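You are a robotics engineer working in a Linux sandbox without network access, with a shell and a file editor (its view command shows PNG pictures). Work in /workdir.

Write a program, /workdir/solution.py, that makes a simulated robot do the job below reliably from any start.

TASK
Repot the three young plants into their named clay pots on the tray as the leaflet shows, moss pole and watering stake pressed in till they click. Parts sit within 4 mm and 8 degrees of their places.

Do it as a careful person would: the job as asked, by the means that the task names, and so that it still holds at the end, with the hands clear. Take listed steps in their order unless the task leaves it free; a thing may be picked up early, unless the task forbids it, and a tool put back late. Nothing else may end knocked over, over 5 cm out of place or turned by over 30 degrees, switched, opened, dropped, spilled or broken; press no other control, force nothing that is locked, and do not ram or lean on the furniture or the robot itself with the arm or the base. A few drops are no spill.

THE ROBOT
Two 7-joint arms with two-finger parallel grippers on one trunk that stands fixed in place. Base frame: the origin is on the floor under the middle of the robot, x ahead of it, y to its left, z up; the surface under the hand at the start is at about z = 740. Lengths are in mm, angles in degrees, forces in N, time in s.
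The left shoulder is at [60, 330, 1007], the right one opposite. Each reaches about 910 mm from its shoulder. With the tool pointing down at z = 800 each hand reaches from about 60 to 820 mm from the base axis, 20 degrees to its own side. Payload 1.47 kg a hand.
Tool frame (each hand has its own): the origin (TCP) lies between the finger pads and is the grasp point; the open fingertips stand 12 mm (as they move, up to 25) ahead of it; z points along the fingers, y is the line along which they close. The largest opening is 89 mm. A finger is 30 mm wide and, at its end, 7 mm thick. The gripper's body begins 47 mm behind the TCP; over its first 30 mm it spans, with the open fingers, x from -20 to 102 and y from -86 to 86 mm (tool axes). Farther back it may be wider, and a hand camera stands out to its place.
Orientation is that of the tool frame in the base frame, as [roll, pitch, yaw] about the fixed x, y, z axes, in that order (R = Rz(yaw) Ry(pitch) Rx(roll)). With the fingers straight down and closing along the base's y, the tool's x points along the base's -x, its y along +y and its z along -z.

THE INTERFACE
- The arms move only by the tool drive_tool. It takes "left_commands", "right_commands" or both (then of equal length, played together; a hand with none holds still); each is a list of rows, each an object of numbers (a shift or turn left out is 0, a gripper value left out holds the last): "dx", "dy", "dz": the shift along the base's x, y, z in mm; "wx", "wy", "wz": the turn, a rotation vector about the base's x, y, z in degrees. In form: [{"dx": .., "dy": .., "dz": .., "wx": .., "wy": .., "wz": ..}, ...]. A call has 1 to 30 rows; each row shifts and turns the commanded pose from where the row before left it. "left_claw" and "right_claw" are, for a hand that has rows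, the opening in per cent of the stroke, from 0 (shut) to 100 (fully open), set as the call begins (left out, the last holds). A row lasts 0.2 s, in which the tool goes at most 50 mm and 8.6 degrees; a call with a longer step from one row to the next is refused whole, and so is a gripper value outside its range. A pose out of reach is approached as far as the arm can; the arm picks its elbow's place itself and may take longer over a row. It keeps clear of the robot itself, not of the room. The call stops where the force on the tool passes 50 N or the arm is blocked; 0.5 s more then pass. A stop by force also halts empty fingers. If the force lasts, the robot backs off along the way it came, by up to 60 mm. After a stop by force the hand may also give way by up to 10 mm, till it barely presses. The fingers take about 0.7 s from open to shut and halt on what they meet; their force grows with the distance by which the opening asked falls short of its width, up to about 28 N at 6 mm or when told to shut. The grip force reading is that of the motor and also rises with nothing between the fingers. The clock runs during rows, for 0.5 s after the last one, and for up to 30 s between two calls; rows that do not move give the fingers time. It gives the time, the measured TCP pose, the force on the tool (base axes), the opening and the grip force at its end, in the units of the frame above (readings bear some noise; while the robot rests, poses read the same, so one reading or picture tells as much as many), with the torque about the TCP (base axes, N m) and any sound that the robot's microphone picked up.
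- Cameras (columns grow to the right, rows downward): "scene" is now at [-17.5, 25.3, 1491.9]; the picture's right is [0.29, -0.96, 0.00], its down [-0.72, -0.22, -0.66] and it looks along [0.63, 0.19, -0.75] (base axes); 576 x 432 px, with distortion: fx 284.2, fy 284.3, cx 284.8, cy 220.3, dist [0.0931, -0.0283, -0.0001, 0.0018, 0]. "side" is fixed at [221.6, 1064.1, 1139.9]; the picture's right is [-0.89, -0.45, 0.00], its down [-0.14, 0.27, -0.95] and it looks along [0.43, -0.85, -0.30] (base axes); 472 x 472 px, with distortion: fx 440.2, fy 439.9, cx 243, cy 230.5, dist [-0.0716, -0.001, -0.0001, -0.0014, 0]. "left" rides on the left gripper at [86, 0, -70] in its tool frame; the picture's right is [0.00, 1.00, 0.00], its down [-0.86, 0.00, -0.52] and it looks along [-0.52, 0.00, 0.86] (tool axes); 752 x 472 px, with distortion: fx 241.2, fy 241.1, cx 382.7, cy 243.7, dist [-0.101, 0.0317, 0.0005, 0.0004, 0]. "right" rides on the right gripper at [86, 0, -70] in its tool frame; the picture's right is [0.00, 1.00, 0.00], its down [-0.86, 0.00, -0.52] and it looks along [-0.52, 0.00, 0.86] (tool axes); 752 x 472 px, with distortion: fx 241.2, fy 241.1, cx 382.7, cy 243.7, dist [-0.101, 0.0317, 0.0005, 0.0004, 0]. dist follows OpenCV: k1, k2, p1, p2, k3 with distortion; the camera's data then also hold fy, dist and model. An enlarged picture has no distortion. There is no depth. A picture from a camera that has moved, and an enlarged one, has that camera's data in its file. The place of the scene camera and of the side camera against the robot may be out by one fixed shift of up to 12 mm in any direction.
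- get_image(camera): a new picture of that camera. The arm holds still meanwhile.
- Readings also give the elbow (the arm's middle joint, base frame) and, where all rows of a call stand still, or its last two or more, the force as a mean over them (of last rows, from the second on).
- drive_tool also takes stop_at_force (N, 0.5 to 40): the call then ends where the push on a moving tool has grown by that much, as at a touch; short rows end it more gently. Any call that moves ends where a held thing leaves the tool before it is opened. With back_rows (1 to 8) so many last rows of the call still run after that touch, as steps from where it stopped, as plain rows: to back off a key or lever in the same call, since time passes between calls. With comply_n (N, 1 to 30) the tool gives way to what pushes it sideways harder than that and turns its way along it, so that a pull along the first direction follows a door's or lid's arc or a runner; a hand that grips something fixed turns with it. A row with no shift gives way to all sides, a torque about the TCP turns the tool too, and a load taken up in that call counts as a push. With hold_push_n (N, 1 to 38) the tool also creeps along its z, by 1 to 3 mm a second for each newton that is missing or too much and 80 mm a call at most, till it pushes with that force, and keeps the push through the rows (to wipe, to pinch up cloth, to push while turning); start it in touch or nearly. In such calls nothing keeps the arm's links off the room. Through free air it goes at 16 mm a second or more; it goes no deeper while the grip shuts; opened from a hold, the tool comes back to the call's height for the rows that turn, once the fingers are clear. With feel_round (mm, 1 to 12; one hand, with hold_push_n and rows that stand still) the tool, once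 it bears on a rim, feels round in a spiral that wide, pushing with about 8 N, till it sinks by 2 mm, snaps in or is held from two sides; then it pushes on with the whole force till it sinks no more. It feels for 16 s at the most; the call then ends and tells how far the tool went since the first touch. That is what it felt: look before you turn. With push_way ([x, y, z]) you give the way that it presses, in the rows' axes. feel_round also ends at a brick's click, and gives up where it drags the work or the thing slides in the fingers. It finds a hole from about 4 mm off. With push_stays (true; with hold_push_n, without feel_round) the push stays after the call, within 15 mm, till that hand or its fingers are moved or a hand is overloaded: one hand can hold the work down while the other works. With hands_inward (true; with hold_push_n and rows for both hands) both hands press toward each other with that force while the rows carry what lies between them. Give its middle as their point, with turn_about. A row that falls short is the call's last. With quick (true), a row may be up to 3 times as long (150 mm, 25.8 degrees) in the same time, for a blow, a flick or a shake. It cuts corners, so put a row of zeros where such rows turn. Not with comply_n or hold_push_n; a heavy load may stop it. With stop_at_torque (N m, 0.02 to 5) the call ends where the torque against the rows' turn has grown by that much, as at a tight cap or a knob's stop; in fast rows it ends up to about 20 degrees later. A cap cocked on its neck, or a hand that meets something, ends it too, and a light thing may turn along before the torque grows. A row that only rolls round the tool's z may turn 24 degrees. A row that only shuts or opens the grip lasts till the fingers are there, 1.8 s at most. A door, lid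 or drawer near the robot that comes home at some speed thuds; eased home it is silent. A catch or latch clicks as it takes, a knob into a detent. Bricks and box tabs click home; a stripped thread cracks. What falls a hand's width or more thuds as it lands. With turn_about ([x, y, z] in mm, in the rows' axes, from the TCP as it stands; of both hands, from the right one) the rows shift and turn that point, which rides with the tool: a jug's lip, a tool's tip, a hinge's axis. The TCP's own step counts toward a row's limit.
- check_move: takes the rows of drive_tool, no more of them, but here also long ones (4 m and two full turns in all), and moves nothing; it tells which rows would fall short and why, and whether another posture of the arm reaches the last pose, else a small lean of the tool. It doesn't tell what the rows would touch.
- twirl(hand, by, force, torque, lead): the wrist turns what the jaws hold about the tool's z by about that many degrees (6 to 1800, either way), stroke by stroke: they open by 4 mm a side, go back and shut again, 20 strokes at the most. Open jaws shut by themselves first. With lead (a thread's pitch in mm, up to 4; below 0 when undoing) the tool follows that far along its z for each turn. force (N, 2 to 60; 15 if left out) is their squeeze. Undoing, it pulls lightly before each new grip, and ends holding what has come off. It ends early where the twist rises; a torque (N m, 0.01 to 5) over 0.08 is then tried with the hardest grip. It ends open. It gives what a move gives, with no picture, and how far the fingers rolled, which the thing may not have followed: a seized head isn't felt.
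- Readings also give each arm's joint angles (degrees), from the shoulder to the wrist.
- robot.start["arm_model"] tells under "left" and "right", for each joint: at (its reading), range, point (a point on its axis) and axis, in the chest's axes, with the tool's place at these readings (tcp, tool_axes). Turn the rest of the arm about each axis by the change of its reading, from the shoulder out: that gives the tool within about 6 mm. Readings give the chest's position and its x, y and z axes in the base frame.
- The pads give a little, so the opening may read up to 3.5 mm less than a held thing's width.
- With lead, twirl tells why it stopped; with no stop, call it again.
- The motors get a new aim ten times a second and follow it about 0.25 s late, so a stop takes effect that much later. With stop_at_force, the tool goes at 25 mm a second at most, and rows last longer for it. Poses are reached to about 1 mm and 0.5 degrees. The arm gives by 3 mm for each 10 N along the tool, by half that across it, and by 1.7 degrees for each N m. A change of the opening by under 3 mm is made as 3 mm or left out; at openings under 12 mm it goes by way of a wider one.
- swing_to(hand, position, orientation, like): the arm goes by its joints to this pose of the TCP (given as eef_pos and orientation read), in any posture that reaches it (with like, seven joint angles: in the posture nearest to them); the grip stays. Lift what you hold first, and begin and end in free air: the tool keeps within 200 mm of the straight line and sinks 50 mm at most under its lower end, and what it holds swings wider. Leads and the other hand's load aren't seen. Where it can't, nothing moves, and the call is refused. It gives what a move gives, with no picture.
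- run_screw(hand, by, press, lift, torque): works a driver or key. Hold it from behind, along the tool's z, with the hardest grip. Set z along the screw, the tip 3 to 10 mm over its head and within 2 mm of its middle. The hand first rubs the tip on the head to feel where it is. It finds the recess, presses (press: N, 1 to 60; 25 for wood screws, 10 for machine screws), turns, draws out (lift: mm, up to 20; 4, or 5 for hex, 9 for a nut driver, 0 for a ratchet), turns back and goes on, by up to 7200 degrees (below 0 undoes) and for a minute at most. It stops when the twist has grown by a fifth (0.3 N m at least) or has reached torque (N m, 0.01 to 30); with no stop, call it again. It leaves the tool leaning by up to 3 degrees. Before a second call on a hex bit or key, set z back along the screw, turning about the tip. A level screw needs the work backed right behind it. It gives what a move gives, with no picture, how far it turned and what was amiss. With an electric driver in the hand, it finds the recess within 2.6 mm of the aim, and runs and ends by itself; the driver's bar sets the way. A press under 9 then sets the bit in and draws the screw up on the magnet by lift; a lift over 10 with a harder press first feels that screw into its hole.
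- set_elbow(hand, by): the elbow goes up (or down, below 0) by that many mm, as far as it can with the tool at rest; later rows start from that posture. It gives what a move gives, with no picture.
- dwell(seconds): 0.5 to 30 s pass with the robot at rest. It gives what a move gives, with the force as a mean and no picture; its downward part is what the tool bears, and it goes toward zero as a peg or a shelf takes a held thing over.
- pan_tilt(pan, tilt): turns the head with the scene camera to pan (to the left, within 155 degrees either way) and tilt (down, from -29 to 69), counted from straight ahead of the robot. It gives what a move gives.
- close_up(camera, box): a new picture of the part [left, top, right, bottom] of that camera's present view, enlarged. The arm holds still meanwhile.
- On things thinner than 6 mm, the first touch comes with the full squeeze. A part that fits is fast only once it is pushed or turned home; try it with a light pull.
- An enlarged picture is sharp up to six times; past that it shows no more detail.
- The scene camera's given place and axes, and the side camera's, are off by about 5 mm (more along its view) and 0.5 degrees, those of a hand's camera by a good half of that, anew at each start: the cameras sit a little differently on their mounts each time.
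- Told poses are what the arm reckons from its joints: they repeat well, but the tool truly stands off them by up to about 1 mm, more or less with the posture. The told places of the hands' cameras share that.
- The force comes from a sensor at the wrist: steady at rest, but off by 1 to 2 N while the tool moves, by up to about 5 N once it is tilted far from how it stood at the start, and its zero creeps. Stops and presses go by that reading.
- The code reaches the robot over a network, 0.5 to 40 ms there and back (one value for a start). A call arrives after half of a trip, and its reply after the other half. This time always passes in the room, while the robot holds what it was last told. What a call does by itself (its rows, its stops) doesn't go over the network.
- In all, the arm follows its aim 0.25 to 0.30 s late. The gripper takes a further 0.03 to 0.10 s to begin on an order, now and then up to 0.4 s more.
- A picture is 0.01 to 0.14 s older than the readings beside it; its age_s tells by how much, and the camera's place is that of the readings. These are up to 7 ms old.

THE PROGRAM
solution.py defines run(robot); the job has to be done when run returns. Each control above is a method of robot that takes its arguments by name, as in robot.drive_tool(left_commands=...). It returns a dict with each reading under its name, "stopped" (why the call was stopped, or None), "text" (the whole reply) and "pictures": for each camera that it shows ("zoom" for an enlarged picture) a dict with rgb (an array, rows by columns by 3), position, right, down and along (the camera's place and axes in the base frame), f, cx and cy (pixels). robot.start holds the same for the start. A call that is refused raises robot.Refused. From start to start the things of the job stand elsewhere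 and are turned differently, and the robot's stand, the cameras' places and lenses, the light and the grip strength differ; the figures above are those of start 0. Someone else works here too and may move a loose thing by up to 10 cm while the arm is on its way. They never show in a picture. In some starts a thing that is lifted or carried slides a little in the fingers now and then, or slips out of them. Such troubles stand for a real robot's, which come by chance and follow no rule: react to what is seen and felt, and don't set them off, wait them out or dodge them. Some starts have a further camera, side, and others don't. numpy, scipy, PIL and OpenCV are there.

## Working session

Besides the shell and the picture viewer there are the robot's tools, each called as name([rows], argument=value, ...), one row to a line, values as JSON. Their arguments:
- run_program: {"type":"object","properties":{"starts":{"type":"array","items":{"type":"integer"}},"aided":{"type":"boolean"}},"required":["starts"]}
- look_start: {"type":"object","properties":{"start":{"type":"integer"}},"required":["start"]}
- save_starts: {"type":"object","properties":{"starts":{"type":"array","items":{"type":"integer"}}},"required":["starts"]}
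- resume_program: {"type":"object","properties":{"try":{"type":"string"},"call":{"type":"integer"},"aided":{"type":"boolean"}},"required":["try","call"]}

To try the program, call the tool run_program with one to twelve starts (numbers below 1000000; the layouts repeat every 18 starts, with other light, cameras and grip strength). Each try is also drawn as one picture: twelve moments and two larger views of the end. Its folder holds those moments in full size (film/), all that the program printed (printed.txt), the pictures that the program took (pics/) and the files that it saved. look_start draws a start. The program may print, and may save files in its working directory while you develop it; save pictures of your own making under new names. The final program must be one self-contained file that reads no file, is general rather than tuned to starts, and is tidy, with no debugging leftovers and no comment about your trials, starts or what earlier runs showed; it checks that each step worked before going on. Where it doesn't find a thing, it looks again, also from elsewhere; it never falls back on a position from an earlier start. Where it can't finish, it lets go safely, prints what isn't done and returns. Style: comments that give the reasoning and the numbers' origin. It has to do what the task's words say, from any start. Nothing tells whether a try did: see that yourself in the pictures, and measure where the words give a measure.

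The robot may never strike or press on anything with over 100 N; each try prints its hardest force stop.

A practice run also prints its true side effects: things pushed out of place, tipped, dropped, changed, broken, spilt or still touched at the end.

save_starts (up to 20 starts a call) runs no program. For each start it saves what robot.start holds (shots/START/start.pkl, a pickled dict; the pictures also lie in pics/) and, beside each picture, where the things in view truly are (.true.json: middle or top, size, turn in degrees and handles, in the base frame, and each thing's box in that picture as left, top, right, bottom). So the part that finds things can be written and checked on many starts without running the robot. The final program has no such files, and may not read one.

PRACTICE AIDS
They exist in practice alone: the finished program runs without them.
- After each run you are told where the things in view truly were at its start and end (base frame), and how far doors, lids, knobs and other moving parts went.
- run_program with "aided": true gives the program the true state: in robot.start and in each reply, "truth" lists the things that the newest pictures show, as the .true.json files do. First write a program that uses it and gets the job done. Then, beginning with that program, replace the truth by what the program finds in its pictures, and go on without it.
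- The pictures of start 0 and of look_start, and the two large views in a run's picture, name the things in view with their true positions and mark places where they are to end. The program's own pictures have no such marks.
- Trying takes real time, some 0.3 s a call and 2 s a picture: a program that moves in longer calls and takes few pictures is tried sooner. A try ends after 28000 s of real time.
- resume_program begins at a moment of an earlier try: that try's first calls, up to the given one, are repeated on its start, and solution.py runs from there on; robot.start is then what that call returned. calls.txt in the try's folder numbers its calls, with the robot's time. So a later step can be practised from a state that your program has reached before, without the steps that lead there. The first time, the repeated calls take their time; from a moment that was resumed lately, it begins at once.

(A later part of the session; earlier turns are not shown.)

```bash
cd /workdir && cat src/72_mount.py src/74_finding.py src/76_survey.py src/78_eyes.py
```

```text
# ---------------------------------------------------------------- the hand cameras' mounts

# The mount as given; the true one is a few millimetres off it, anew at each start.
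MOUNT = pose((86.3, 0, -70.3), Rotation.from_rotvec((-24.41, -24.41, 87.58), degrees=True).as_matrix())


def finger_outline():
    """Edges of the fully open fingers (dark on whatever lies behind) in the tool frame, measured on pictures."""
    edges = np.vstack([line_edge(a, b, across, -LIGHT, count) for a, b, across, count in (
        ((-8.9, 44.4, 10.05), (11.1, 44.4, 10.05), (0, -1, 1), 12), ((-13.6, 44.4, 4.1), (-13.6, 44.4, -23.9), (-1, -1, 0), 16),
        ((16.3, 51.4, 5.1), (16.3, 51.4, -1.9), (1, 1, 0), 6), ((15.7, 52.95, -7.9), (15.7, 52.9, -25.9), (1, 1, 0), 12),
        ((14.9, 47.5, 10.6), (14.9, 50, 10.6), (0, 0, 1), 5), ((7.1, 71.1, -39.9), (7.1, 79.8, -48.9), (0, 1, 1), 12))])
    return np.vstack([edges, edges * np.r_[[1, -1, 1] * 3, 1, 1, 1]])


def true_mount(picture):
    """The camera's pose on the tool, from where its picture shows the open fingers."""
    edges, view = finger_outline(), View(picture, MOUNT)
    ticks = np.arange(-8, 8.1, 0.8)
    shifts = np.stack(np.meshgrid(ticks, ticks, ticks), -1).reshape(-1, 3)
    pixels, normal = view.pixels(edges[:, :3] + shifts[:, None]), edge_normals(view, np.eye(4), edges)[2]
    score = np.clip((view.colours(pixels + 2 * normal) - view.colours(pixels - 2 * normal)) @ LIGHT, -0.1, 0.3).sum(1)
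    fingers, _ = fit_outline([(view, edges)], pose(shifts[score.argmax()]), (2, 2, 2, 0, 0, 0), (1.2, 1.0))
    return inverse(fingers) @ MOUNT


# ---------------------------------------------------------------- finding the parts in pictures

Fix = namedtuple("Fix", "T match count")
FAR_ABOVE = 2000 * UP


def screens_of(things, but):
    """The things as balls so large that no ray slips through between them."""
    return np.vstack([Thing.screens] + [placed(thing.T, thing.balls * (1, 1, 1, 3))[0] for thing in things
                                        if thing is not but and thing.T is not None])


def sights_of(views, thing, T, others=(), held=False):
    """For each view, that part of the thing's outline at T which nothing hides."""
    screens = np.vstack([placed(T, thing.screens)[0], screens_of(others, thing)])
    outlines = [thing.outline(apply(inverse(T), view.eye)) for view in views]
    return [(view, outline[view.shows(apply(T, outline[:, :3]), screens) & (held | (outline[:, 2] >= thing.sunk))])
            for view, outline in zip(views, outlines)]


def trial_turns(thing, turn, step):
    """Yaws so close that no point of the thing moves by more than one and a half steps between them."""
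    pitch = np.degrees(1.5 * step / np.abs(thing.cloud[:, :2]).max())
    return [0.0] if thing.round else np.linspace(-turn, turn, 2 * int(turn / pitch) + 3)


def locate(views, thing, T, others, span=12.0, turn=8.0):
    """The thing standing upright within span (mm) and turn (degrees) of T. The count tells how many edge points are in sight."""
    step = max(span / 12, 1.0)
    for stage in ("search", "fit"):
        sights = sights_of(views, thing, T, others)
        count = sum(len(outline) for _, outline in sights)
        if count < 20:
            return Fix(T, 0.0, count)
        if stage == "search":
            T = search(sights, T, span, step, trial_turns(thing, turn, step))[0]
    return Fix(*fit_outline(sights, T, (4, 4, 0, 0, 0, 4 * (not thing.round)), (2.0 * step, 2.0, 1.5)), count)


def hunt(views, thing, others, around, span, turn=0.0, count=3, known=()):
    """All the places within span of around where the thing matches, the best first. Those in known are always tried."""
    outline, starts = thing.outline(FAR_ABOVE), [T for T in known if T is not None]
    for group in [views] + [[view] for view in views] * thing.round:
        starts += search([(view, outline) for view in group], around, span, 2.5, trial_turns(thing, turn, 3.5), count)
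    fixes = [locate(views, thing, T, others, 6.0, 5.0) for T in apart(starts, lambda T: T, 6.0)]
    return apart(sorted((fix for fix in fixes if fix.match > thing.sure), key=merit, reverse=True), lambda fix: fix.T, 40.0)


def merit(fix):
    """A match counts for less where little of the thing is in sight."""
    return fix.match * fix.count / (fix.count + 15)


def apart(entries, pose_of, distance):
    kept = []
    for entry in entries:
        if all(norm((pose_of(entry) - pose_of(other))[:2, 3]) > distance for other in kept):
            kept.append(entry)
    return kept


def warmth(views, T):
    """Red over blue on the far inner wall of a pot at T: most for terracotta, least for slate."""
    wall, tones = circle_edge(47, 91, WARM), []
    for view in views:
        points = apply(T, wall[~facing(apply(inverse(T), view.eye), wall, -0.1), :3])
        tones += list(view.colours(view.pixels(points[view.shows(points)])) @ WARM)
    return np.median(tones) if tones else 0.0


def slots(views, T):
    """A disc's twelve dark slots as a wave round its top: the yaw nearest to that of T, and the depth in the clearest view."""
    points = np.vstack([ring(radius, Disc.THICK, 120) for radius in (16, 18, 20, 22)])
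    wave, sums = np.exp(12j * np.arctan2(points[:, 1], points[:, 0])), [0j]
    for view in views:
        seen = view.shows(apply(T, points))
        if seen.sum() > 100:
            light = view.colours(view.pixels(apply(T, points[seen]))) @ LIGHT
            sums.append(np.mean((np.median(light) - light).clip(-0.3, 0.5) * wave[seen]))
    return yaw_of(T) + np.degrees(np.angle(sum(sums))) / 12, np.abs(sums).max()


def label_yaw(view, pot, others):
    """A pot's yaw (0 to 180) from the print on its collar: there the colour changes sharply from degree to degree."""
    aside = np.arange(-74.0, 75)
    angles = bearing(view.eye - pot.at) + aside
    points = pot.at + np.array([[54.4 * heading(angle) + z * UP for angle in angles] for z in (89, 90.5, 92, 93.5)])
    colours = view.colours(view.pixels(points))
    # Toward the pot's sides the letters crowd together and blur: less change is asked for there, and it counts for less.
    frontal = np.cos(np.radians(aside)) ** 2
    change = np.linalg.norm(np.gradient(colours, axis=1), axis=-1).mean(0) / (0.04 + 0.12 * frontal)
    seen = frontal * view.shows(points[1], screens_of(others, pot))
    printed = np.minimum(ndimage.grey_closing(change, 5), 1) * seen
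    # With the letters closed over, the paper is a band that is bluer than any of the pots; it ends 41 degrees from its middle.
    paper = ndimage.grey_closing(colours[..., 2], (1, 9)).mean(0)
    rise = np.clip(ndimage.correlate1d(paper, [-1, -1, 0, 1, 1]) / 0.6, -1, 1) * ndimage.minimum_filter1d(seen, 5)
    yaws = np.arange(180.0)
    off_middle = wrap(angles - yaws[:, None] - 90, 180)
    ends = -np.sign(off_middle) * (np.abs(np.abs(off_middle) - 41) < 1.5)
    score = (np.abs(off_middle) < pot.lettering) @ (printed - 0.45 * seen) + 3 * ends @ rise
    return yaws[ndimage.gaussian_filter1d(score, 1.5, mode="wrap").argmax()]


def track(view, thing, hold):
    """The held thing's pose in the tool's frame, in which the view is given too. It may have slid along the pads
    or swivelled between them. A cane's lean shows only at its lower end."""
    sights, fixes = sights_of([view], thing, hold, held=True), []
    swivel = 0.2 if thing.round and np.sum(sights[0][1][:, 2] < 45) < 10 else thing.swivel
    slides = [(0, 0, 0), (0, 0, 6), (0, 0, -6), (6, 0, 0), (-6, 0, 0), *np.outer((-12, -19, -26), hold[:3, 2])]
    turns = [*3 * np.eye(3), *-3 * np.eye(3), *[(0, turn, 0) for turn in (-6, -4.5, -1.5, 1.5, 4.5, 6)]] if swivel > 1 else []
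    for change in [(*slide, 0, 0, 0) for slide in slides] + [(0, 0, 0, *turn) for turn in turns]:
        T = nudged(hold, np.array(change, float), np.zeros(3))
        T, _ = fit_outline(sights, T, (5, 1, 5, swivel, swivel, swivel), (5.0, 3.0, 1.5), np.zeros(3))
        fixes.append(Fix(T, match(sights, T), len(sights[0][1])))
    best = max(fixes, key=lambda fix: fix.match - 0.004 * norm(fix.T[:3, 3] - hold[:3, 3]))
    sights = sights_of([view], thing, best.T, held=True)
    return Fix(*fit_outline(sights, best.T, (2, 0.5, 2, *[swivel / 2] * 3), (2.0, 1.2), np.zeros(3)), best.count)


class Survey:
    """Finds every part afresh in pictures from overhead. What stands as it did keeps its pose, which was taken from closer."""

    MIDDLE, SPAN = upright(610, 150, BENCH), (310, 570)

    def __init__(self, bench, views):
        self.bench, self.views = bench, views
        self.old, self.seen = {thing: thing.T for thing in bench.things}, {}
        self.riders = [thing for thing in bench.things if thing.T is not None and bench.tray.T is not None
                       and thing is not bench.tray and Tray.bears(bench.tray.T, thing.at)]

    def others(self, thing):
        """Parts of the same kind are left out: at their old places they would hide the very thing that is sought."""
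        return [other for other in self.bench.things if type(other) is not type(thing)]

    def near(self, thing, T, guess):
        """Within what fits from overhead are off by: 6.5 mm, 10 among the leaves on the tray, and 12 degrees for a plant,
        2 for the long parts."""
        period, angle = (360, 12) if isinstance(thing, Plant) else (180, 180 if thing.round else 2)
        distance = 10 if thing in self.riders else 6.5
        return guess is not None and norm((T - guess)[:3, 3]) < distance and abs(wrap(yaw_of(T) - yaw_of(guess), period)) < angle

    def take(self, thing, T, *guesses):
        self.seen[thing] = T
        thing.T = None if T is None else next((guess for guess in (self.old[thing], *guesses) if self.near(thing, T, guess)), T)

    def find_one(self, thing, around, span, turn, count=3):
        fixes = hunt(self.views, thing, self.others(thing), around, span, turn, count, [self.old[thing]])
        self.take(thing, fixes[0].T if fixes else None)

    def grounded(self, T):
        return upright(*T[:2, 3], BENCH + Tray.FLOOR * Tray.bears(self.bench.tray.T, T[:3, 3]), yaw_of(T))

    def name_pots(self):
        """A pot that stands where one stood is that one; the rest go by their colours."""
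        pots = self.bench.pots
        places = sorted((self.grounded(pot.T) for pot in pots), key=lambda T: -warmth(self.views, T))
        order = max(permutations(places), key=lambda order: sum(self.near(pot, T, self.old[pot]) for pot, T in zip(pots, order)))
        for pot, T in zip(pots, order):
            self.take(pot, T)

    def find_among(self, things, holders):
        """Each thing is tried where it was, at its home and in the holders; the best matches are served first.
        A plant that is in none of these may have been turned there, or stand anywhere on the bench."""
        places = {thing: [T for T in (self.old[thing], self.bench.home(thing)[1], *holders) if T is not None] for thing in things}
        found = {}
        for turn in (12, 180):
            trials = []
            for thing in things:
                if thing not in found:
                    fixes = [locate(self.views, thing, T, self.others(thing), 10, turn) for T in places[thing]]
                    if turn == 180 and not thing.round:
                        fixes += hunt(self.views, thing, self.others(thing), self.MIDDLE, self.SPAN, turn)
                    trials += [(thing, fix) for fix in fixes if fix.match > thing.sure]
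            for thing, fix in sorted(trials, key=lambda trial: -merit(trial[1])):
                if thing not in found and all(norm((fix.T - T)[:2, 3]) > 30 for T in found.values()):
                    found[thing] = fix.T
        for thing in things:
            self.take(thing, found.get(thing), *places[thing])

    def is_disc(self, fix):
        return fix.match > 0.6 and slots(self.views, fix.T)[1] > 0.02

    def find_discs(self):
        """A disc that was put into a pot is taken to be there while the pot's floor is hidden. The others are shared
        out from left to right."""
        discs, loose = self.bench.discs, []
        others = self.others(discs[0])
        for disc in discs:
            fix, old = locate(self.views, disc, self.bench.home(disc)[1], others, 5), self.old[disc]
            if self.is_disc(fix) or fix.count < 60 and old is not None and old[2, 3] > BENCH + 7:
                self.take(disc, self.bench.home(disc)[1])
            else:
                loose.append(disc)
        fixes = hunt(self.views, discs[0], others, self.MIDDLE, self.SPAN, 0, 6, [disc.T for disc in loose]) if loose else []
        poses = [self.grounded(upright(*fix.T[:3, 3], slots(self.views, fix.T)[0])) for fix in fixes
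                 if self.is_disc(fix) and all(norm((fix.T - pot.T)[:2, 3]) > 40 for pot in self.bench.pots)][:len(loose)]
        for disc, T in zip(loose, sorted(poses, key=lambda T: -T[1, 3]) + [None] * 3):
            self.take(disc, T)

    def missing(self):
        """Does the search, and gives the parts that it didn't find. Later stages need the earlier ones."""
        bench, pots = self.bench, self.bench.pots
        fixes = hunt(self.views, pots[0], self.others(pots[0]), self.MIDDLE, self.SPAN, 0, 5, [pot.T for pot in pots])
        for pot, T in zip(pots, [fix.T for fix in fixes] + [None] * 3):
            pot.T = T
        self.find_one(bench.pack, upright(650, -100, BENCH), (250, 330), 90)
        self.find_one(bench.block, self.MIDDLE, self.SPAN, 90, 6)
        self.find_one(bench.tray, upright(700, 150, BENCH, -90), (200, 350), 35)
        self.find_one(bench.leaflet, upright(840, 300, BENCH, -90), (80, 250), 20)
        missing = [thing for thing in (*pots, bench.pack, bench.block, bench.tray, bench.leaflet) if thing.T is None]
        if missing:
            return missing
        for thing in self.riders:
            self.old[thing] = bench.tray.T @ inverse(self.old[bench.tray]) @ self.old[thing]
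        self.old[bench.tray] = bench.tray.T
        self.name_pots()
        self.find_among(bench.plants, [bench.pack.cup(k) @ upright(0, 0, 0, turn) for k in (-1, 0, 1) for turn in (0, 180)])
        if all(plant.T is not None for plant in bench.plants):
            self.find_among(bench.canes, [bench.block.hole(k) for k in (-1, 1)])
        self.find_discs()
        return [thing for thing in bench.things if thing.T is None]


class Eyes:
    """Takes the pictures, and keeps the model of the bench true to them."""

    # Where the hands look down from, as (hand, x, y); the second round only where something is missing.
    POSTS = (((0, 500, 450), (0, 500, 130), (1, 540, -150)), ((0, 450, 620), (0, 640, 290), (1, 640, 20), (1, 480, -330)))

    def __init__(self, job):
        self.job, self.robot, self.bench = job, job.robot, job.bench
        self.mounts = {hand: true_mount(job.state["pictures"][hand.name]) for hand in job.hands}
        self.faint, self.unread = set(), set()

    @staticmethod
    def picture(reply):
        return next(iter(reply["pictures"].values()))

    def look(self, hand, load=None):
        """A new picture, with its camera placed in the base frame and in the tool's."""
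        picture = self.picture(self.robot.get_image(camera=hand.name))
        mount, balls = self.mounts[hand], hand_balls(round(hand.opening))
        others = placed(inverse(hand.tool), screens_of(self.bench.things, load))[0]
        return View(picture, hand.tool @ mount, placed(hand.tool, balls)[0]), View(picture, mount, np.vstack([balls, others]))

    def survey(self):
        survey = Survey(self.bench, [])
        for posts in self.POSTS:
            for k, x, y in posts:
                hand = self.job.hands[k]
                # Leaning by 24 degrees, the hand has its camera look nearly straight down.
                self.job.lead(hand, hand.kinematics.postures(pose((x, y, 1150), tool_axes(0, 24, 180)))[0])
                hand.set_claw(Hand.STROKE)
                survey.views.append(self.look(hand)[0])
            missing = survey.missing()
            if not missing:
                break
        moved = {thing for thing in self.bench.things if thing.T is not survey.old[thing]}
        self.faint -= moved
        self.unread |= moved & set(self.bench.pots)
        if missing:
            raise Trouble("not to be found: " + ", ".join(thing.name for thing in missing))
        # In their pots the plants stand apart, and their yaws show best from overhead. A cane goes round with its plant.
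        for plant in self.bench.plants:
            if self.bench.is_home(plant, angle=180):
                cane, plant.T = self.bench.cane_in(plant), upright(*plant.at, yaw_of(survey.seen[plant]))
                if cane:
                    cane.T = self.bench.home(cane)[1]

    def read_labels(self):
        """The head sees the collars from the side. Its place is known less well, so each pot is sought anew in its picture."""
        pots = [pot for pot in self.bench.pots if pot in self.unread]
        if not pots:
            return
        self.job.park_both()
        self.job.state = self.robot.pan_tilt(pan=12, tilt=48)
        whole = View(self.picture(self.robot.get_image(camera="scene")))
        size = np.array(whole.tone.shape[1::-1])
        for pot in pots:
            middle = pot.at + Pot.HEIGHT / 2 * UP
            half = size * max(75 / whole.scale(middle) / size[1], 1 / 12)
            centre = np.clip(whole.pixels(middle), half, size - half)
            view = View(self.picture(self.robot.close_up(camera="scene", box=[int(edge) for edge in (*centre - half, *centre + half)])))
            fix = locate([view], pot, pot.T, self.bench.things, 42)
            if fix.match > 0.4:
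                view.place = shifted(view.place, pot.at - fix.T[:3, 3])
                pot.T = upright(*pot.at, label_yaw(view, pot, self.bench.things))
                self.unread.remove(pot)

    def check(self, view, thing, span, enough):
        """Looks for a standing part round its last place, and corrects that: fully where enough edge points are in sight.
        Gives their number if the part is there, minus that if it is gone, and 0 if the picture doesn't tell."""
        fix = locate([view], thing, thing.T, self.bench.things, span, 3 if thing is self.bench.tray else 10)
        if fix.count < 25 or fix.match < thing.sure:
            return -fix.count * (fix.count >= 25 and fix.match < 0.7 * thing.sure)
        if isinstance(thing, Cane) and fix.count < 100 and norm((view.eye - thing.at)[:2]) > 80:
            # Seen from the side with its foot hidden, its distance is a guess.
            return fix.count
        yaw, depth = slots([view], fix.T) if isinstance(thing, Disc) else (0, 0)
        seen = upright(*fix.T[:3, 3], yaw if depth > 0.02 else yaw_of(fix.T))
        thing.T = Leg(thing.T, seen, True).at([min((fix.count - 20) / (enough - 20), 1)])[0]
        return fix.count

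    def first_alarm(self, thing):
        """An alarm is raised once. If the survey then finds the part where it was, it is merely hard to see from close by."""
        first = thing not in self.faint
        self.faint.add(thing)
        return first

    def miss(self, thing):
        if self.first_alarm(thing):
            raise Trouble(f"the {thing.name} is not where it was")

    def find(self, hand, thing, span):
        if self.check(self.look(hand)[0], thing, span, 30) < 0:
            self.miss(thing)

    def has_slid(self, hand, thing):
        """Whether a part that was just lifted sits so badly that it had better be taken anew."""
        fix = track(self.look(hand, thing)[1], thing, hand.hold)
        if fix.count < 25 or fix.match > thing.sure and norm((fix.T - hand.hold)[:3, 3]) < 13:
            return False
        return self.first_alarm(thing)

    def watch(self, hand, holder):
        """Looks how the load sits in the fingers, and where its holder is. The load may hide most of that; then the tray
        vouches for it."""
        view, inner = self.look(hand, hand.load)
        fix = track(inner, hand.load, hand.hold)
        slid = norm((fix.T - hand.hold)[:3, 3]) > hand.load.noise or norm(turn_between(fix.T, hand.hold)) > 3
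        if slid and fix.match > hand.load.sure and fix.count >= 25:
            hand.hold, hand.load.T = fix.T, hand.tool @ fix.T
        if holder is not None:
            evidence = self.check(view, holder, 12, 60)
            if -80 < evidence <= 0 and holder is not self.bench.tray:
                support = self.check(view, self.bench.tray, 12, 60)
                evidence = support if support > 0 else evidence + support
            if evidence < -35:
                self.miss(holder)
```

```bash
cd /workdir && cat src/60_routes.py src/70_plans.py
```

```text
# ---------------------------------------------------------------- routes

class Space:
    """What a hand and its load have to keep clear of: a cloud of surface points, and the bench."""

    def __init__(self, clouds, bench):
        self.tree = cKDTree(np.vstack(clouds), balanced_tree=False)
        self.bench = bench

    def gaps(self, balls, floor=True):
        """The least gap for each set of balls [n, m, 4]; gaps over 40 mm all count as 40."""
        centres, radii = balls[..., :3], balls[..., 3]
        gap = np.full(radii.shape, 40.0)
        for part, widest in ((radii <= 14, 14), (radii > 14, 62)):
            if part.any():
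                gap[part] = self.tree.query(centres[part], distance_upper_bound=widest + 40)[0] - radii[part]
        if floor:
            gap = np.minimum(gap, centres[..., 2] - radii - self.bench)
        return np.minimum(gap.min(-1), 40.0)


def placed(tools, balls):
    tools = np.asarray(tools).reshape(-1, 4, 4)
    centres = np.einsum("nij,mj->nmi", tools[:, :3, :3], balls[:, :3]) + tools[:, None, :3, 3]
    return np.concatenate([centres, np.broadcast_to(balls[None, :, 3:], centres.shape[:2] + (1,))], -1)


class Leg:
    """A straight move. A level leg turns about the vertical, which keeps a load upright; any other
    turns the fingers' direction the short way and rolls about it. laps adds whole turns."""

    def __init__(self, start, end, level=False, laps=0):
        self.start, self.end, self.level, self.laps = start, end, level, laps
        A, B = start[:3, :3], end[:3, :3]
        self.axis = UP if level else A[:, 2]
        moved = B @ A.T @ self.axis
        cross = np.cross(self.axis, moved)
        self.swing = unit(cross) * np.arctan2(norm(cross), self.axis @ moved)
        rest = Rotation.from_rotvec(-self.swing).as_matrix() @ B @ A.T
        self.twist = Rotation.from_matrix(rest).as_rotvec() @ self.axis + 2 * np.pi * laps
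        self.length = norm(end[:3, 3] - start[:3, 3])
        self.angle = np.degrees(np.hypot(self.twist, norm(self.swing)))

    def at(self, shares):
        shares = np.asarray(shares, float)[:, None]
        turn = Rotation.from_rotvec(shares * self.swing) * Rotation.from_rotvec(shares * self.twist * self.axis)
        tools = np.tile(np.eye(4), (len(shares), 1, 1))
        tools[:, :3, :3] = turn.as_matrix() @ self.start[:3, :3]
        tools[:, :3, 3] = self.start[:3, 3] + shares * (self.end[:3, 3] - self.start[:3, 3])
        return tools

    def steps(self, shift=14.0, turn=4.0):
        count = int(max(1, np.ceil(self.length / shift), np.ceil(self.angle / turn)))
        return self.at(np.arange(1, count + 1) / count)

    def paced(self, shift, turn):
        """One pose a row, the first and last rows shorter so that nothing is jerked."""
        need = max(self.length / shift, self.angle / turn, 0.01)
        count = int(np.ceil(need + 1)) if need > 1 else 1 + (need > 0.4)
        pace = np.minimum(1.0, np.minimum(np.arange(count) + 1, count - np.arange(count)) / 2)
        return self.at(np.cumsum(pace) / pace.sum())

    def effort(self):
        return np.hypot(self.length, 4 * self.angle) + 40


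def chain_of(poses, level=False):
    return [Leg(a, b, level) for a, b in zip(poses, poses[1:])]


def level_legs(start, end):
    """The two ways round between two poses of an upright load, the shorter first."""
    return sorted((Leg(start, end, True, laps) for laps in (0, 1, -1)), key=Leg.effort)[:2]


def reversed_legs(legs):
    return [Leg(leg.end, leg.start, leg.level, leg.laps * -1) for leg in legs[::-1]]


class Router:
    """Tries ways for one arm, with the given balls round its tool, on the model of the arm and the bench.
    Plans are made with full margins; ease (0 to 1) gives them up where things turned out otherwise."""

    # A swing sinks by 50 mm at most, and the tallest part tops out at 1020.
    HIGH = 1130.0

    def __init__(self, kinematics, space, balls, ease=0.0):
        self.kinematics, self.space, self.balls, self.ease = kinematics, space, balls, ease
        self.ends = []

    def set_ends(self, poses, upward):
        """At these poses the way may be as tight as they are; the margin grows with the distance, of which the upward
        part counts by that share."""
        self.ends = [(T[:3, 3], min(self.space.gaps(placed(T, self.balls))[0] - 1.5, 4.0) - 4 * self.ease, (1, 1, upward)) for T in poses]

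    def trace(self, q, legs):
        """The arm's angles after the legs, or None if it can't follow them."""
        for leg in legs:
            trail = self.kinematics.follow(q, leg.steps())
            if trail is None or not self.kinematics.allows(trail[2], 240 - 60 * self.ease).all():
                return None
            if self.kinematics.margin(trail[0]).min() < 6 - 15 * self.ease:
                return None
            if np.any(self.space.gaps(arm_balls(leg.steps(), *trail[1:])) < 6 - 10 * self.ease):
                return None
            q = trail[0][-1]
        return q

    def clear(self, legs):
        tools = np.concatenate([leg.steps() for leg in legs])
        need = np.full(len(tools), 15 - 9 * self.ease)
        for position, gap, shares in self.ends:
            need = np.minimum(need, gap + 0.15 * np.linalg.norm((tools[:, :3, 3] - position) * shares, axis=1))
        return all(np.all(self.space.gaps(placed(tools[part], self.balls)) >= need[part])
                   for part in (slice(len(tools) // 2, len(tools) // 2 + 1), slice(None, None, 5), slice(None)))

    def inward(self, T, by):
        return shifted(T, by * unit((self.kinematics.shoulder - T[:3, 3]) * (1, 1, 0)))

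    def climbs(self, q, start):
        """Ways from start up into free air, the plainest first, each with the angles at its top. They must not
        thread between leaves, which could hook on the hand."""
        self.set_ends([start], 0.8 * (1 - self.ease))
        if start[2, 3] > self.HIGH - 5:
            yield [], q
        for back, rise in ((0, 0), (0, 60), (50, 0), (0, 130), (50, 60), (100, 0), (100, 100)):
            knee = shifted(start @ pose((0, 0, -back)), rise * UP)
            for pull in (0, 70, 140, 220, -70):
                top = self.inward(shifted(knee, max(self.HIGH - knee[2, 3], 10) * UP), pull)
                legs = chain_of([start, knee, top] if back or rise else [start, top])
                end = self.trace(q, legs) if top[0, 3] > 230 and self.clear(legs) else None
                if end is not None:
                    yield legs, end

    def descents(self, poses):
        """Ways down from free air through the poses, found backward from a good posture at the last one:
        (angles at the top, legs to the first pose, angles at the last)."""
        onward = chain_of(poses)
        for posture in self.kinematics.postures(poses[-1]):
            q = self.trace(posture, reversed_legs(onward))
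            for legs, top in self.climbs(q, poses[0]) if q is not None else ():
                end = self.trace(top, reversed_legs(legs) + onward)
                if end is not None:
                    yield top, reversed_legs(legs), end
                    break

    def carry(self, q, start, goal, then):
        """A way that keeps the load upright: straight, or up, across and down, also bowed toward the shoulder.
        From its end the arm has to be able to follow the poses in then. Gives the legs and the angles after those."""
        self.set_ends([start, goal], 0)
        heights = max(start[2, 3], goal[2, 3]) + np.array([0, 40, 80, 125, 175, 230, 290])
        for whole in level_legs(start, goal):
            routes, failures = [], 0
            for height in heights:
                a, b = (shifted(T, (height - T[2, 3]) * UP) for T in (start, goal))
                for bow in (0, 80, 160, -70):
                    middle = self.inward(whole.at([0.5])[0], bow)
                    middle[2, 3] = height
                    routes += [[start, first, middle, last, goal] for first in (start, a) for last in (goal, b)]
            routes = np.array(routes)
            routes = routes[np.isfinite(self.kinematics.best(routes[:, 1:4], 12.0)[-1][:, int(q[5] < 0)]).reshape(-1, 3).all(1)]
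            spans = np.linalg.norm(np.diff(routes[..., :3, 3], axis=1), axis=-1)
            for k in np.argsort((spans + 30 * (spans > 0.5)).sum(1)):
                legs = [leg for leg in chain_of(routes[k], True) if leg.length > 0.5 or leg.angle > 0.2]
                if failures < 5 and (not legs or self.clear(legs)):
                    end = self.trace(q, legs + chain_of([goal, *then]))
                    if end is not None:
                        return legs, end
                    failures += 1
        return None, None

    def swings(self, start, goal):
        """Ways between two postures in free air, as the postures to swing to in turn. The joints move evenly, if need
        be by way of a more upright arm; each stretch is so short that the robot has no cause to seek its own way."""
        for upright_share in (0, 0.25, 0.5, 0.75):
            middle = (start + goal) / 2 * (1 - upright_share * np.array([0, 1, 0, 1, 0, 0, 0]))
            path = np.vstack([np.linspace(start, middle, 21), np.linspace(middle, goal, 21)[1:]])
            tools, points, axes = (np.array(part) for part in zip(*map(self.kinematics.chain, path)))
            links = arm_balls(tools, points[:, 3], points[:, 4], axes[:, 4])
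            if min(self.space.gaps(placed(tools, self.balls))[3:-3].min() - 30, self.space.gaps(links)[3:-3].min() - 15) < 0:
                continue
            tips, stops = tools[:, :3, 3], [0]
            while stops[-1] < 40:
                i = stops[-1]
                stops.append(next(j for j in range(20 if upright_share and i < 20 else 40, i, -1)
                                  if np.linalg.norm(tips[i:j + 1] - np.linspace(tips[i], tips[j], j - i + 1), axis=1).max() < 170
                                  and tips[i:j + 1, 2].min() > min(tips[i, 2], tips[j, 2]) - 40))
            yield path[stops[1:]]


# ---------------------------------------------------------------- choosing a grip

class Bench:
    """The parts as last seen, and the fixed things round them."""

    def __init__(self):
        self.tray, self.pack, self.block, self.leaflet = Tray(), Pack(), Block(), Leaflet()
        self.pots = [Pot("terracotta pot", 25), Pot("cream pot", 29), Pot("slate pot", 33)]
        self.discs = [Disc(f"drain disc for the {pot.name}") for pot in self.pots]
        self.plants = make_plants()
        self.canes = [Cane("moss pole", [(12.3, 35), (12.3, 222)], 205.0),
                      Cane("watering stake", [(8, 32), (8, 76), (14, 94), (14, 124)], 70.0)]
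        self.things = [self.tray, self.pack, self.block, *self.pots, *self.discs, *self.plants, *self.canes, self.leaflet]
        # The robot's columns and mast with the margin that it keeps, the fence, and the neighbours' kits.
        self.fixed = [lathe([(90, 740), (90, 1090), (0, 1090)], (60, y), 14) for y in (330, -330)] + [
            lathe([(70, 740), (70, 1550)], (-60, 0), 14), sheet((945, -900, BENCH), (0, 1800, 0), (0, 0, 700), 15),
            sheet((835, -370, BENCH), (0, -400, 0), (110, 0, 270), 12), slab((665, -425), 330, 230, 25),
            slab((665, -690), 330, 300, 150), slab((620, 940), 440, 300, 150)]

    def space(self, without=(), extra=()):
        parts = [thing.points() for thing in self.things if thing.T is not None and thing not in without]
        return Space(self.fixed + parts + list(extra), BENCH)

    def home(self, thing):
        """The part that takes the thing, and the thing's pose in it, as the leaflet shows."""
        if thing in self.pots:
            return self.tray, self.tray.ring(self.pots.index(thing) - 1)
        if thing in self.canes:
            plant = self.plants[2 * self.canes.index(thing)]
            return plant, plant.T @ pose((*Plant.SOCKET, Plant.SEAT))
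        pot = self.pots[(self.discs + self.plants).index(thing) % 3]
        height = Pot.FLOOR + Disc.THICK * (thing in self.plants)
        return pot, upright(*pot.at + height * UP, yaw_of(self.tray.T) + 110 * (thing is self.plants[2]))

    def is_home(self, thing, distance=8.0, angle=12.0):
        """A disc's or cane's yaw is set as it is put in, and not judged afterward."""
        if any(part.T is None for part in (thing, self.tray, *self.pots)) or thing in self.canes and any(p.T is None for p in self.plants):
            return False
        return norm(thing.at - self.home(thing)[1][:3, 3]) < distance and (len(thing.turns) > 2 or abs(self.skew(thing)) <= angle)

    def skew(self, thing):
        return wrap(yaw_of(thing.T) - yaw_of(self.home(thing)[1]), 360 / len(thing.turns))

    def cane_in(self, plant):
        return next((cane for cane in self.canes if self.is_home(cane) and self.home(cane)[0] is plant), None)


class Move:
    """One part carried by one hand: the tool's pose in the part's frame, where the part is taken and set down,
    and the ways (in the tool's frame) by which the open hand comes and leaves. A final move takes it home."""

    def __init__(self, hand, thing, k, source, target, way_in, way_out):
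        self.hand, self.thing, self.k, self.source, self.target = hand, thing, k, source, target
        self.grip, self.width, _ = (column[k] for column in thing.grip_table())
        self.gape, self.release = self.width + np.array(thing.slack)
        self.way_in, self.way_out, self.descent, self.final = way_in, way_out, None, True
        self.pick = (hand, k, source.tobytes())

    def pick_poses(self):
        grasp = self.source @ self.grip
        return [grasp @ pose(self.way_in), grasp, shifted(grasp, self.thing.lift_at(self.source) * UP)]

    def put_poses(self):
        seat = self.target @ self.grip
        return [shifted(seat, self.thing.lift_at(self.target) * UP), seat, seat @ pose(self.way_out)]


class Planner:
    WAY, LEAST_GAP, FAIR = 70.0, 2.0, 14.0

    def __init__(self, bench, thing):
        self.bench, self.thing = bench, thing
        self.grips, self.widths, self.dislike = thing.grip_table()
        self.others, self.own = bench.space(without=[thing]), Space([thing.cloud], -1000)
        # What has been worked out already, and the picks that no way leads down to.
        self.known, self.cut_off = {}, set()
        # Free spots on the bench, for all but a cane, which can't stand by itself.
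        grid = np.array([(x, y, BENCH) for x in (420, 490, 560, 630, 700) for y in range(-250, 620, 70)])
        columns = np.array([[(x, y, BENCH + z, 60) for z in (30, 130, 230)] for x, y, _ in grid])
        self.spots = [upright(*spot, yaw) for spot in grid[self.others.gaps(columns, floor=False) > 20]
                      for yaw in range(0, 360, 30 if thing.round else 20) if not isinstance(thing, Cane)]

    def sweep(self, space, tool, shift, balls):
        """The least gap along a straight move: roughly first, then, as leaves are thin, every 5 mm."""
        for spacing in (24, 5):
            tools = np.tile(tool, (int(norm(shift) / spacing) + 2, 1, 1))
            tools[:, :3, 3] += np.linspace(np.zeros(3), shift, len(tools))
            gap = space.gaps(placed(tools, balls)).min()
            if not self.LEAST_GAP <= gap < 18:
                break
        return gap

    def access(self, k, T, leaving):
        """With the part at T: the least gap round the hand at grip k, on its best way to it, and that way."""
        grip, gape = self.grips[k], self.widths[k] + self.thing.slack[leaving]
        key = (np.round(T @ grip, 2) + 0.0).tobytes(), gape
            opened, shut = hand_balls(gape), hand_balls(self.widths[k])
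            gap, best = self.others.gaps(placed(T @ grip, opened))[0], (-1.0, None)
            if gap >= self.LEAST_GAP:
                gap = min(gap, self.sweep(self.others, T @ grip, self.thing.lift_at(T) * UP, shut))
            if gap >= self.LEAST_GAP:
                for way in self.WAY * unit(np.array([-grip[:3, 2], UP - grip[:3, 2], -grip[:3, 2] * (1, 1, 0.01), UP])):
                    least = min(gap, self.sweep(self.own, grip, way, opened), self.sweep(self.others, T @ grip, T[:3, :3] @ way, opened))
                    if least > best[0] + 1.0:
                        best = (least, way @ grip[:3, :3])
                    if least > min(gap - 1, 7):
                        break
            self.known[key] = best

    def comfort(self, hand, places, which):
        """For [place, grip of which, bend of the wrist]: the arm's cost there or lifted off it, and joints 5 and 7."""
        low, high = np.split(self.postures(hand, [*places, *(shifted(T, self.thing.lift_at(T) * UP) for T in places)], which), 2)
        low[..., 0] = np.maximum(low[..., 0], high[..., 0])
        return low

    def postures(self, hand, places, which):
        """The cost is inf where the arm can't reach or its links would touch something."""
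        tools = (np.array(places)[:, None] @ self.grips[which][None]).reshape(-1, 4, 4)
        # On a round part many pairs of place and grip come to the same pose of the tool.
        _, first, same = np.unique(np.round(tools, 2).reshape(-1, 16) + 0.0, axis=0, return_index=True, return_inverse=True)
        tools = tools[first]
        table = np.tile([np.inf, 0, 0], (len(tools), 2, 1))
        flange = tools[:, :3, 3] - norm(hand.kinematics.hand) * tools[:, :3, 2]
        near = np.flatnonzero(np.linalg.norm(flange - hand.kinematics.shoulder, axis=1) < hand.kinematics.stretch + 80)
        for part in np.array_split(near, len(near) // 500 + 1) if len(near) else ():
            q, elbows, wrists, forearms, cost = hand.kinematics.best(tools[part], 12.0)
            fine = np.nonzero(np.isfinite(cost))
            if len(fine[0]):
                links = arm_balls(tools[part[fine[0]]], elbows[fine], wrists[fine], forearms[fine])
                cost[fine] = np.where(self.others.gaps(links) > 8, cost[fine], np.inf)
            table[part] = np.stack([cost, q[..., 4], q[..., 6]], -1)
        return table[same.ravel()].reshape(len(places), -1, 2, 3)

    @staticmethod
    def effort(a, b):
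        """The cost of going between two entries of comfort. A wrist that has to turn far runs into its stops."""
        return (a[..., 0] + b[..., 0] + np.sum(((a[..., 1:] - b[..., 1:]) / 130) ** 4, -1)).min(-1)

    @staticmethod
    def tightness(gap):
        return (max(10.0 - gap, 0.0) / 3.5) ** 2

    def moves(self, hands, source, targets, enough=25):
        """The best moves from source to any of the targets, as (cost, move)."""
        candidates, everything = [], np.arange(len(self.grips))
        for hand, extra in hands:
            first = self.comfort(hand, [source], everything)[0]
            which = np.flatnonzero(np.isfinite(first[..., 0]).any(1))
            if len(which):
                turn = np.array([wrap(yaw_of(target) - yaw_of(source)) / 150 for target in targets]) ** 2
                cost = self.effort(first[which], self.comfort(hand, targets, which)) + self.dislike[which] + extra + turn[:, None]
                candidates += [(cost[j, i], hand, which[i], j) for j, i in zip(*np.nonzero(np.isfinite(cost)))]
        found = []
        for cost, hand, k, j in sorted(candidates, key=lambda entry: entry[0]):
            if len(found) >= enough and (cost > found[0][0] or len(found) >= 6 * enough):
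                break
            gap_in, way_in = self.access(k, source, False)
            if gap_in >= self.LEAST_GAP:
                gap_out, way_out = self.access(k, targets[j], True)
                if gap_out >= self.LEAST_GAP:
                    move = Move(hand, self.thing, k, source, targets[j], way_in, way_out)
                    found.append((cost + self.tightness(gap_in) + self.tightness(gap_out), move))
                    found.sort(key=lambda entry: entry[0])
        return found

    def usable(self, hands, places, leaving, count):
        """The count best grips at any of the places, as (cost of the grip, hand, k, its entry of comfort)."""
        candidates, found = [], []
        for hand, extra in hands:
            table = self.comfort(hand, places, np.arange(len(self.grips)))
            cost = table[..., 0].min(-1) + self.dislike + extra
            candidates += [(cost[j, k], hand, k, j, table[j, k]) for j, k in zip(*np.nonzero(np.isfinite(cost)))]
        for cost, hand, k, j, entry in sorted(candidates, key=lambda entry: entry[0]):
            gap, _ = self.access(k, places[j], leaving)
            if gap >= self.LEAST_GAP and not any(other[1:3] == (hand, k) for other in found):
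                found.append((cost - entry[:, 0].min() + self.tightness(gap), hand, k, entry))
            if len(found) == count:
                break
        return found

    def on_spots(self, hand, k):
        """The entries of comfort for grip k at every free spot."""
        if (hand, k) not in self.known:
            self.known[hand, k] = self.comfort(hand, self.spots, [k])[:, 0]
        return self.known[hand, k]

    def stopovers(self, hands, source, targets, stops):
        """Moves to a free spot from which the part should reach a target with stops - 1 further stopovers,
        as (cost of the whole chain, move), the cheapest first."""
        starts, ends = self.usable(hands, [source], False, 14), self.usable(hands, targets, True, 14)
        if not (self.spots and starts and ends):
            return
        first, last = (np.array([cost + self.effort(entry, self.on_spots(hand, k)) for cost, hand, k, entry in grips])
                       for grips in (starts, ends))
        rest = last.min(0)
        if stops > 1:
            tables = [self.on_spots(hand, k) for hand, _ in hands for k in range(0, len(self.grips), len(self.grips) // 8 + 1)]
            near = np.argsort(rest)[:60]
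            rest = np.min([(self.effort(table[:, None], table[None, near]) + rest[near]).min(1) for table in tables], 0)
        way = sum(np.array([norm(spot[:3, 3] - T[:3, 3]) for spot in self.spots]) for T in (source, targets[0]))
        rest = rest + way / 400
        for j in np.argsort(first.min(0) + rest)[:80]:
            for i in np.argsort(first[:, j])[:3]:
                _, hand, k, _ = starts[i]
                gap, way_out = self.access(k, self.spots[j], True)
                move = Move(hand, self.thing, k, source, self.spots[j], self.access(k, source, False)[1], way_out)
                if np.isfinite(first[i, j] + rest[j]) and gap >= self.LEAST_GAP and move.pick not in self.cut_off:
                    yield first[i, j] + rest[j], move
                    break

    def turnable(self, move):
        """A quick test of the joints alone, before the costly one."""
        kinematics, (_, grasp, lifted), (above, seat, _) = move.hand.kinematics, move.pick_poses(), move.put_poses()
        for posture in kinematics.postures(grasp):
            for whole in level_legs(lifted, above):
                middle = whole.at([0.5])[0]
                for bow, rise in ((70, 50), (-30, 140)):
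                    top = shifted(middle, bow * unit((kinematics.shoulder - middle[:3, 3]) * (1, 1, 0)) + rise * UP)
                    legs = chain_of([grasp, lifted, top, above, seat], True)
                    if kinematics.follow(posture, np.concatenate([leg.steps(35, 8) for leg in legs])) is not None:
                        return True
        return False

    def rehearsed(self, move, ease=0.0):
        """True if the arm can be led through the whole move, from free air back to free air."""
        if not (ease or self.turnable(move)):
            return False
        kinematics, pick, put = move.hand.kinematics, move.pick_poses(), move.put_poses()
        before, after = (Router(kinematics, self.bench.space([self.thing], [apply(T, self.thing.cloud)]), hand_balls(gape), ease)
                         for T, gape in ((move.source, move.gape), (move.target, move.release)))
        load = placed(inverse(move.grip), self.thing.balls)[0]
        loaded = Router(kinematics, self.others, np.vstack([hand_balls(move.width), load]), ease)
        for move.descent in before.descents(pick):
            _, angles = loaded.carry(move.descent[2], pick[2], put[0], put[1:])
            if angles is not None and any(True for _ in after.climbs(angles, put[2])):
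                return True
        if move.descent is None:
            self.cut_off.add(move.pick)
        return False

    def renewed(self, move):
        """True if a move planned earlier still works, now that the part stands where it does."""
        move.source = self.thing.T
        gap, move.way_in = self.access(move.k, move.source, False)
        return gap >= self.LEAST_GAP and any(self.rehearsed(move, ease) for ease in (0.0, 0.5))

    def chain(self, hands, source, targets, stops, limit, tries):
        """A rehearsed list of moves with that many stopovers and a cost under limit, or an empty one."""
        moves = self.stopovers(hands, source, targets, stops) if stops else self.moves(hands, source, targets, tries)
        for cost, move in islice((entry for entry in moves if entry[1].pick not in self.cut_off), tries):
            if cost < limit and self.rehearsed(move):
                move.final = not stops
                rest = self.chain(hands, move.target, targets, stops - 1, limit, 4) if stops else []
                if rest or not stops:
                    return [move] + rest
        return []

    def choose(self, hands, targets):
        """The moves that take the part to one of the targets. A stopover is better than a cramped grip."""
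        for stops, limit in ((0, self.FAIR), (1, 2 * self.FAIR), (0, np.inf), (2, np.inf), (1, np.inf)):
            moves = self.chain(hands, self.thing.T, targets, stops, limit, 20)
            if moves:
                return moves
        return []
```

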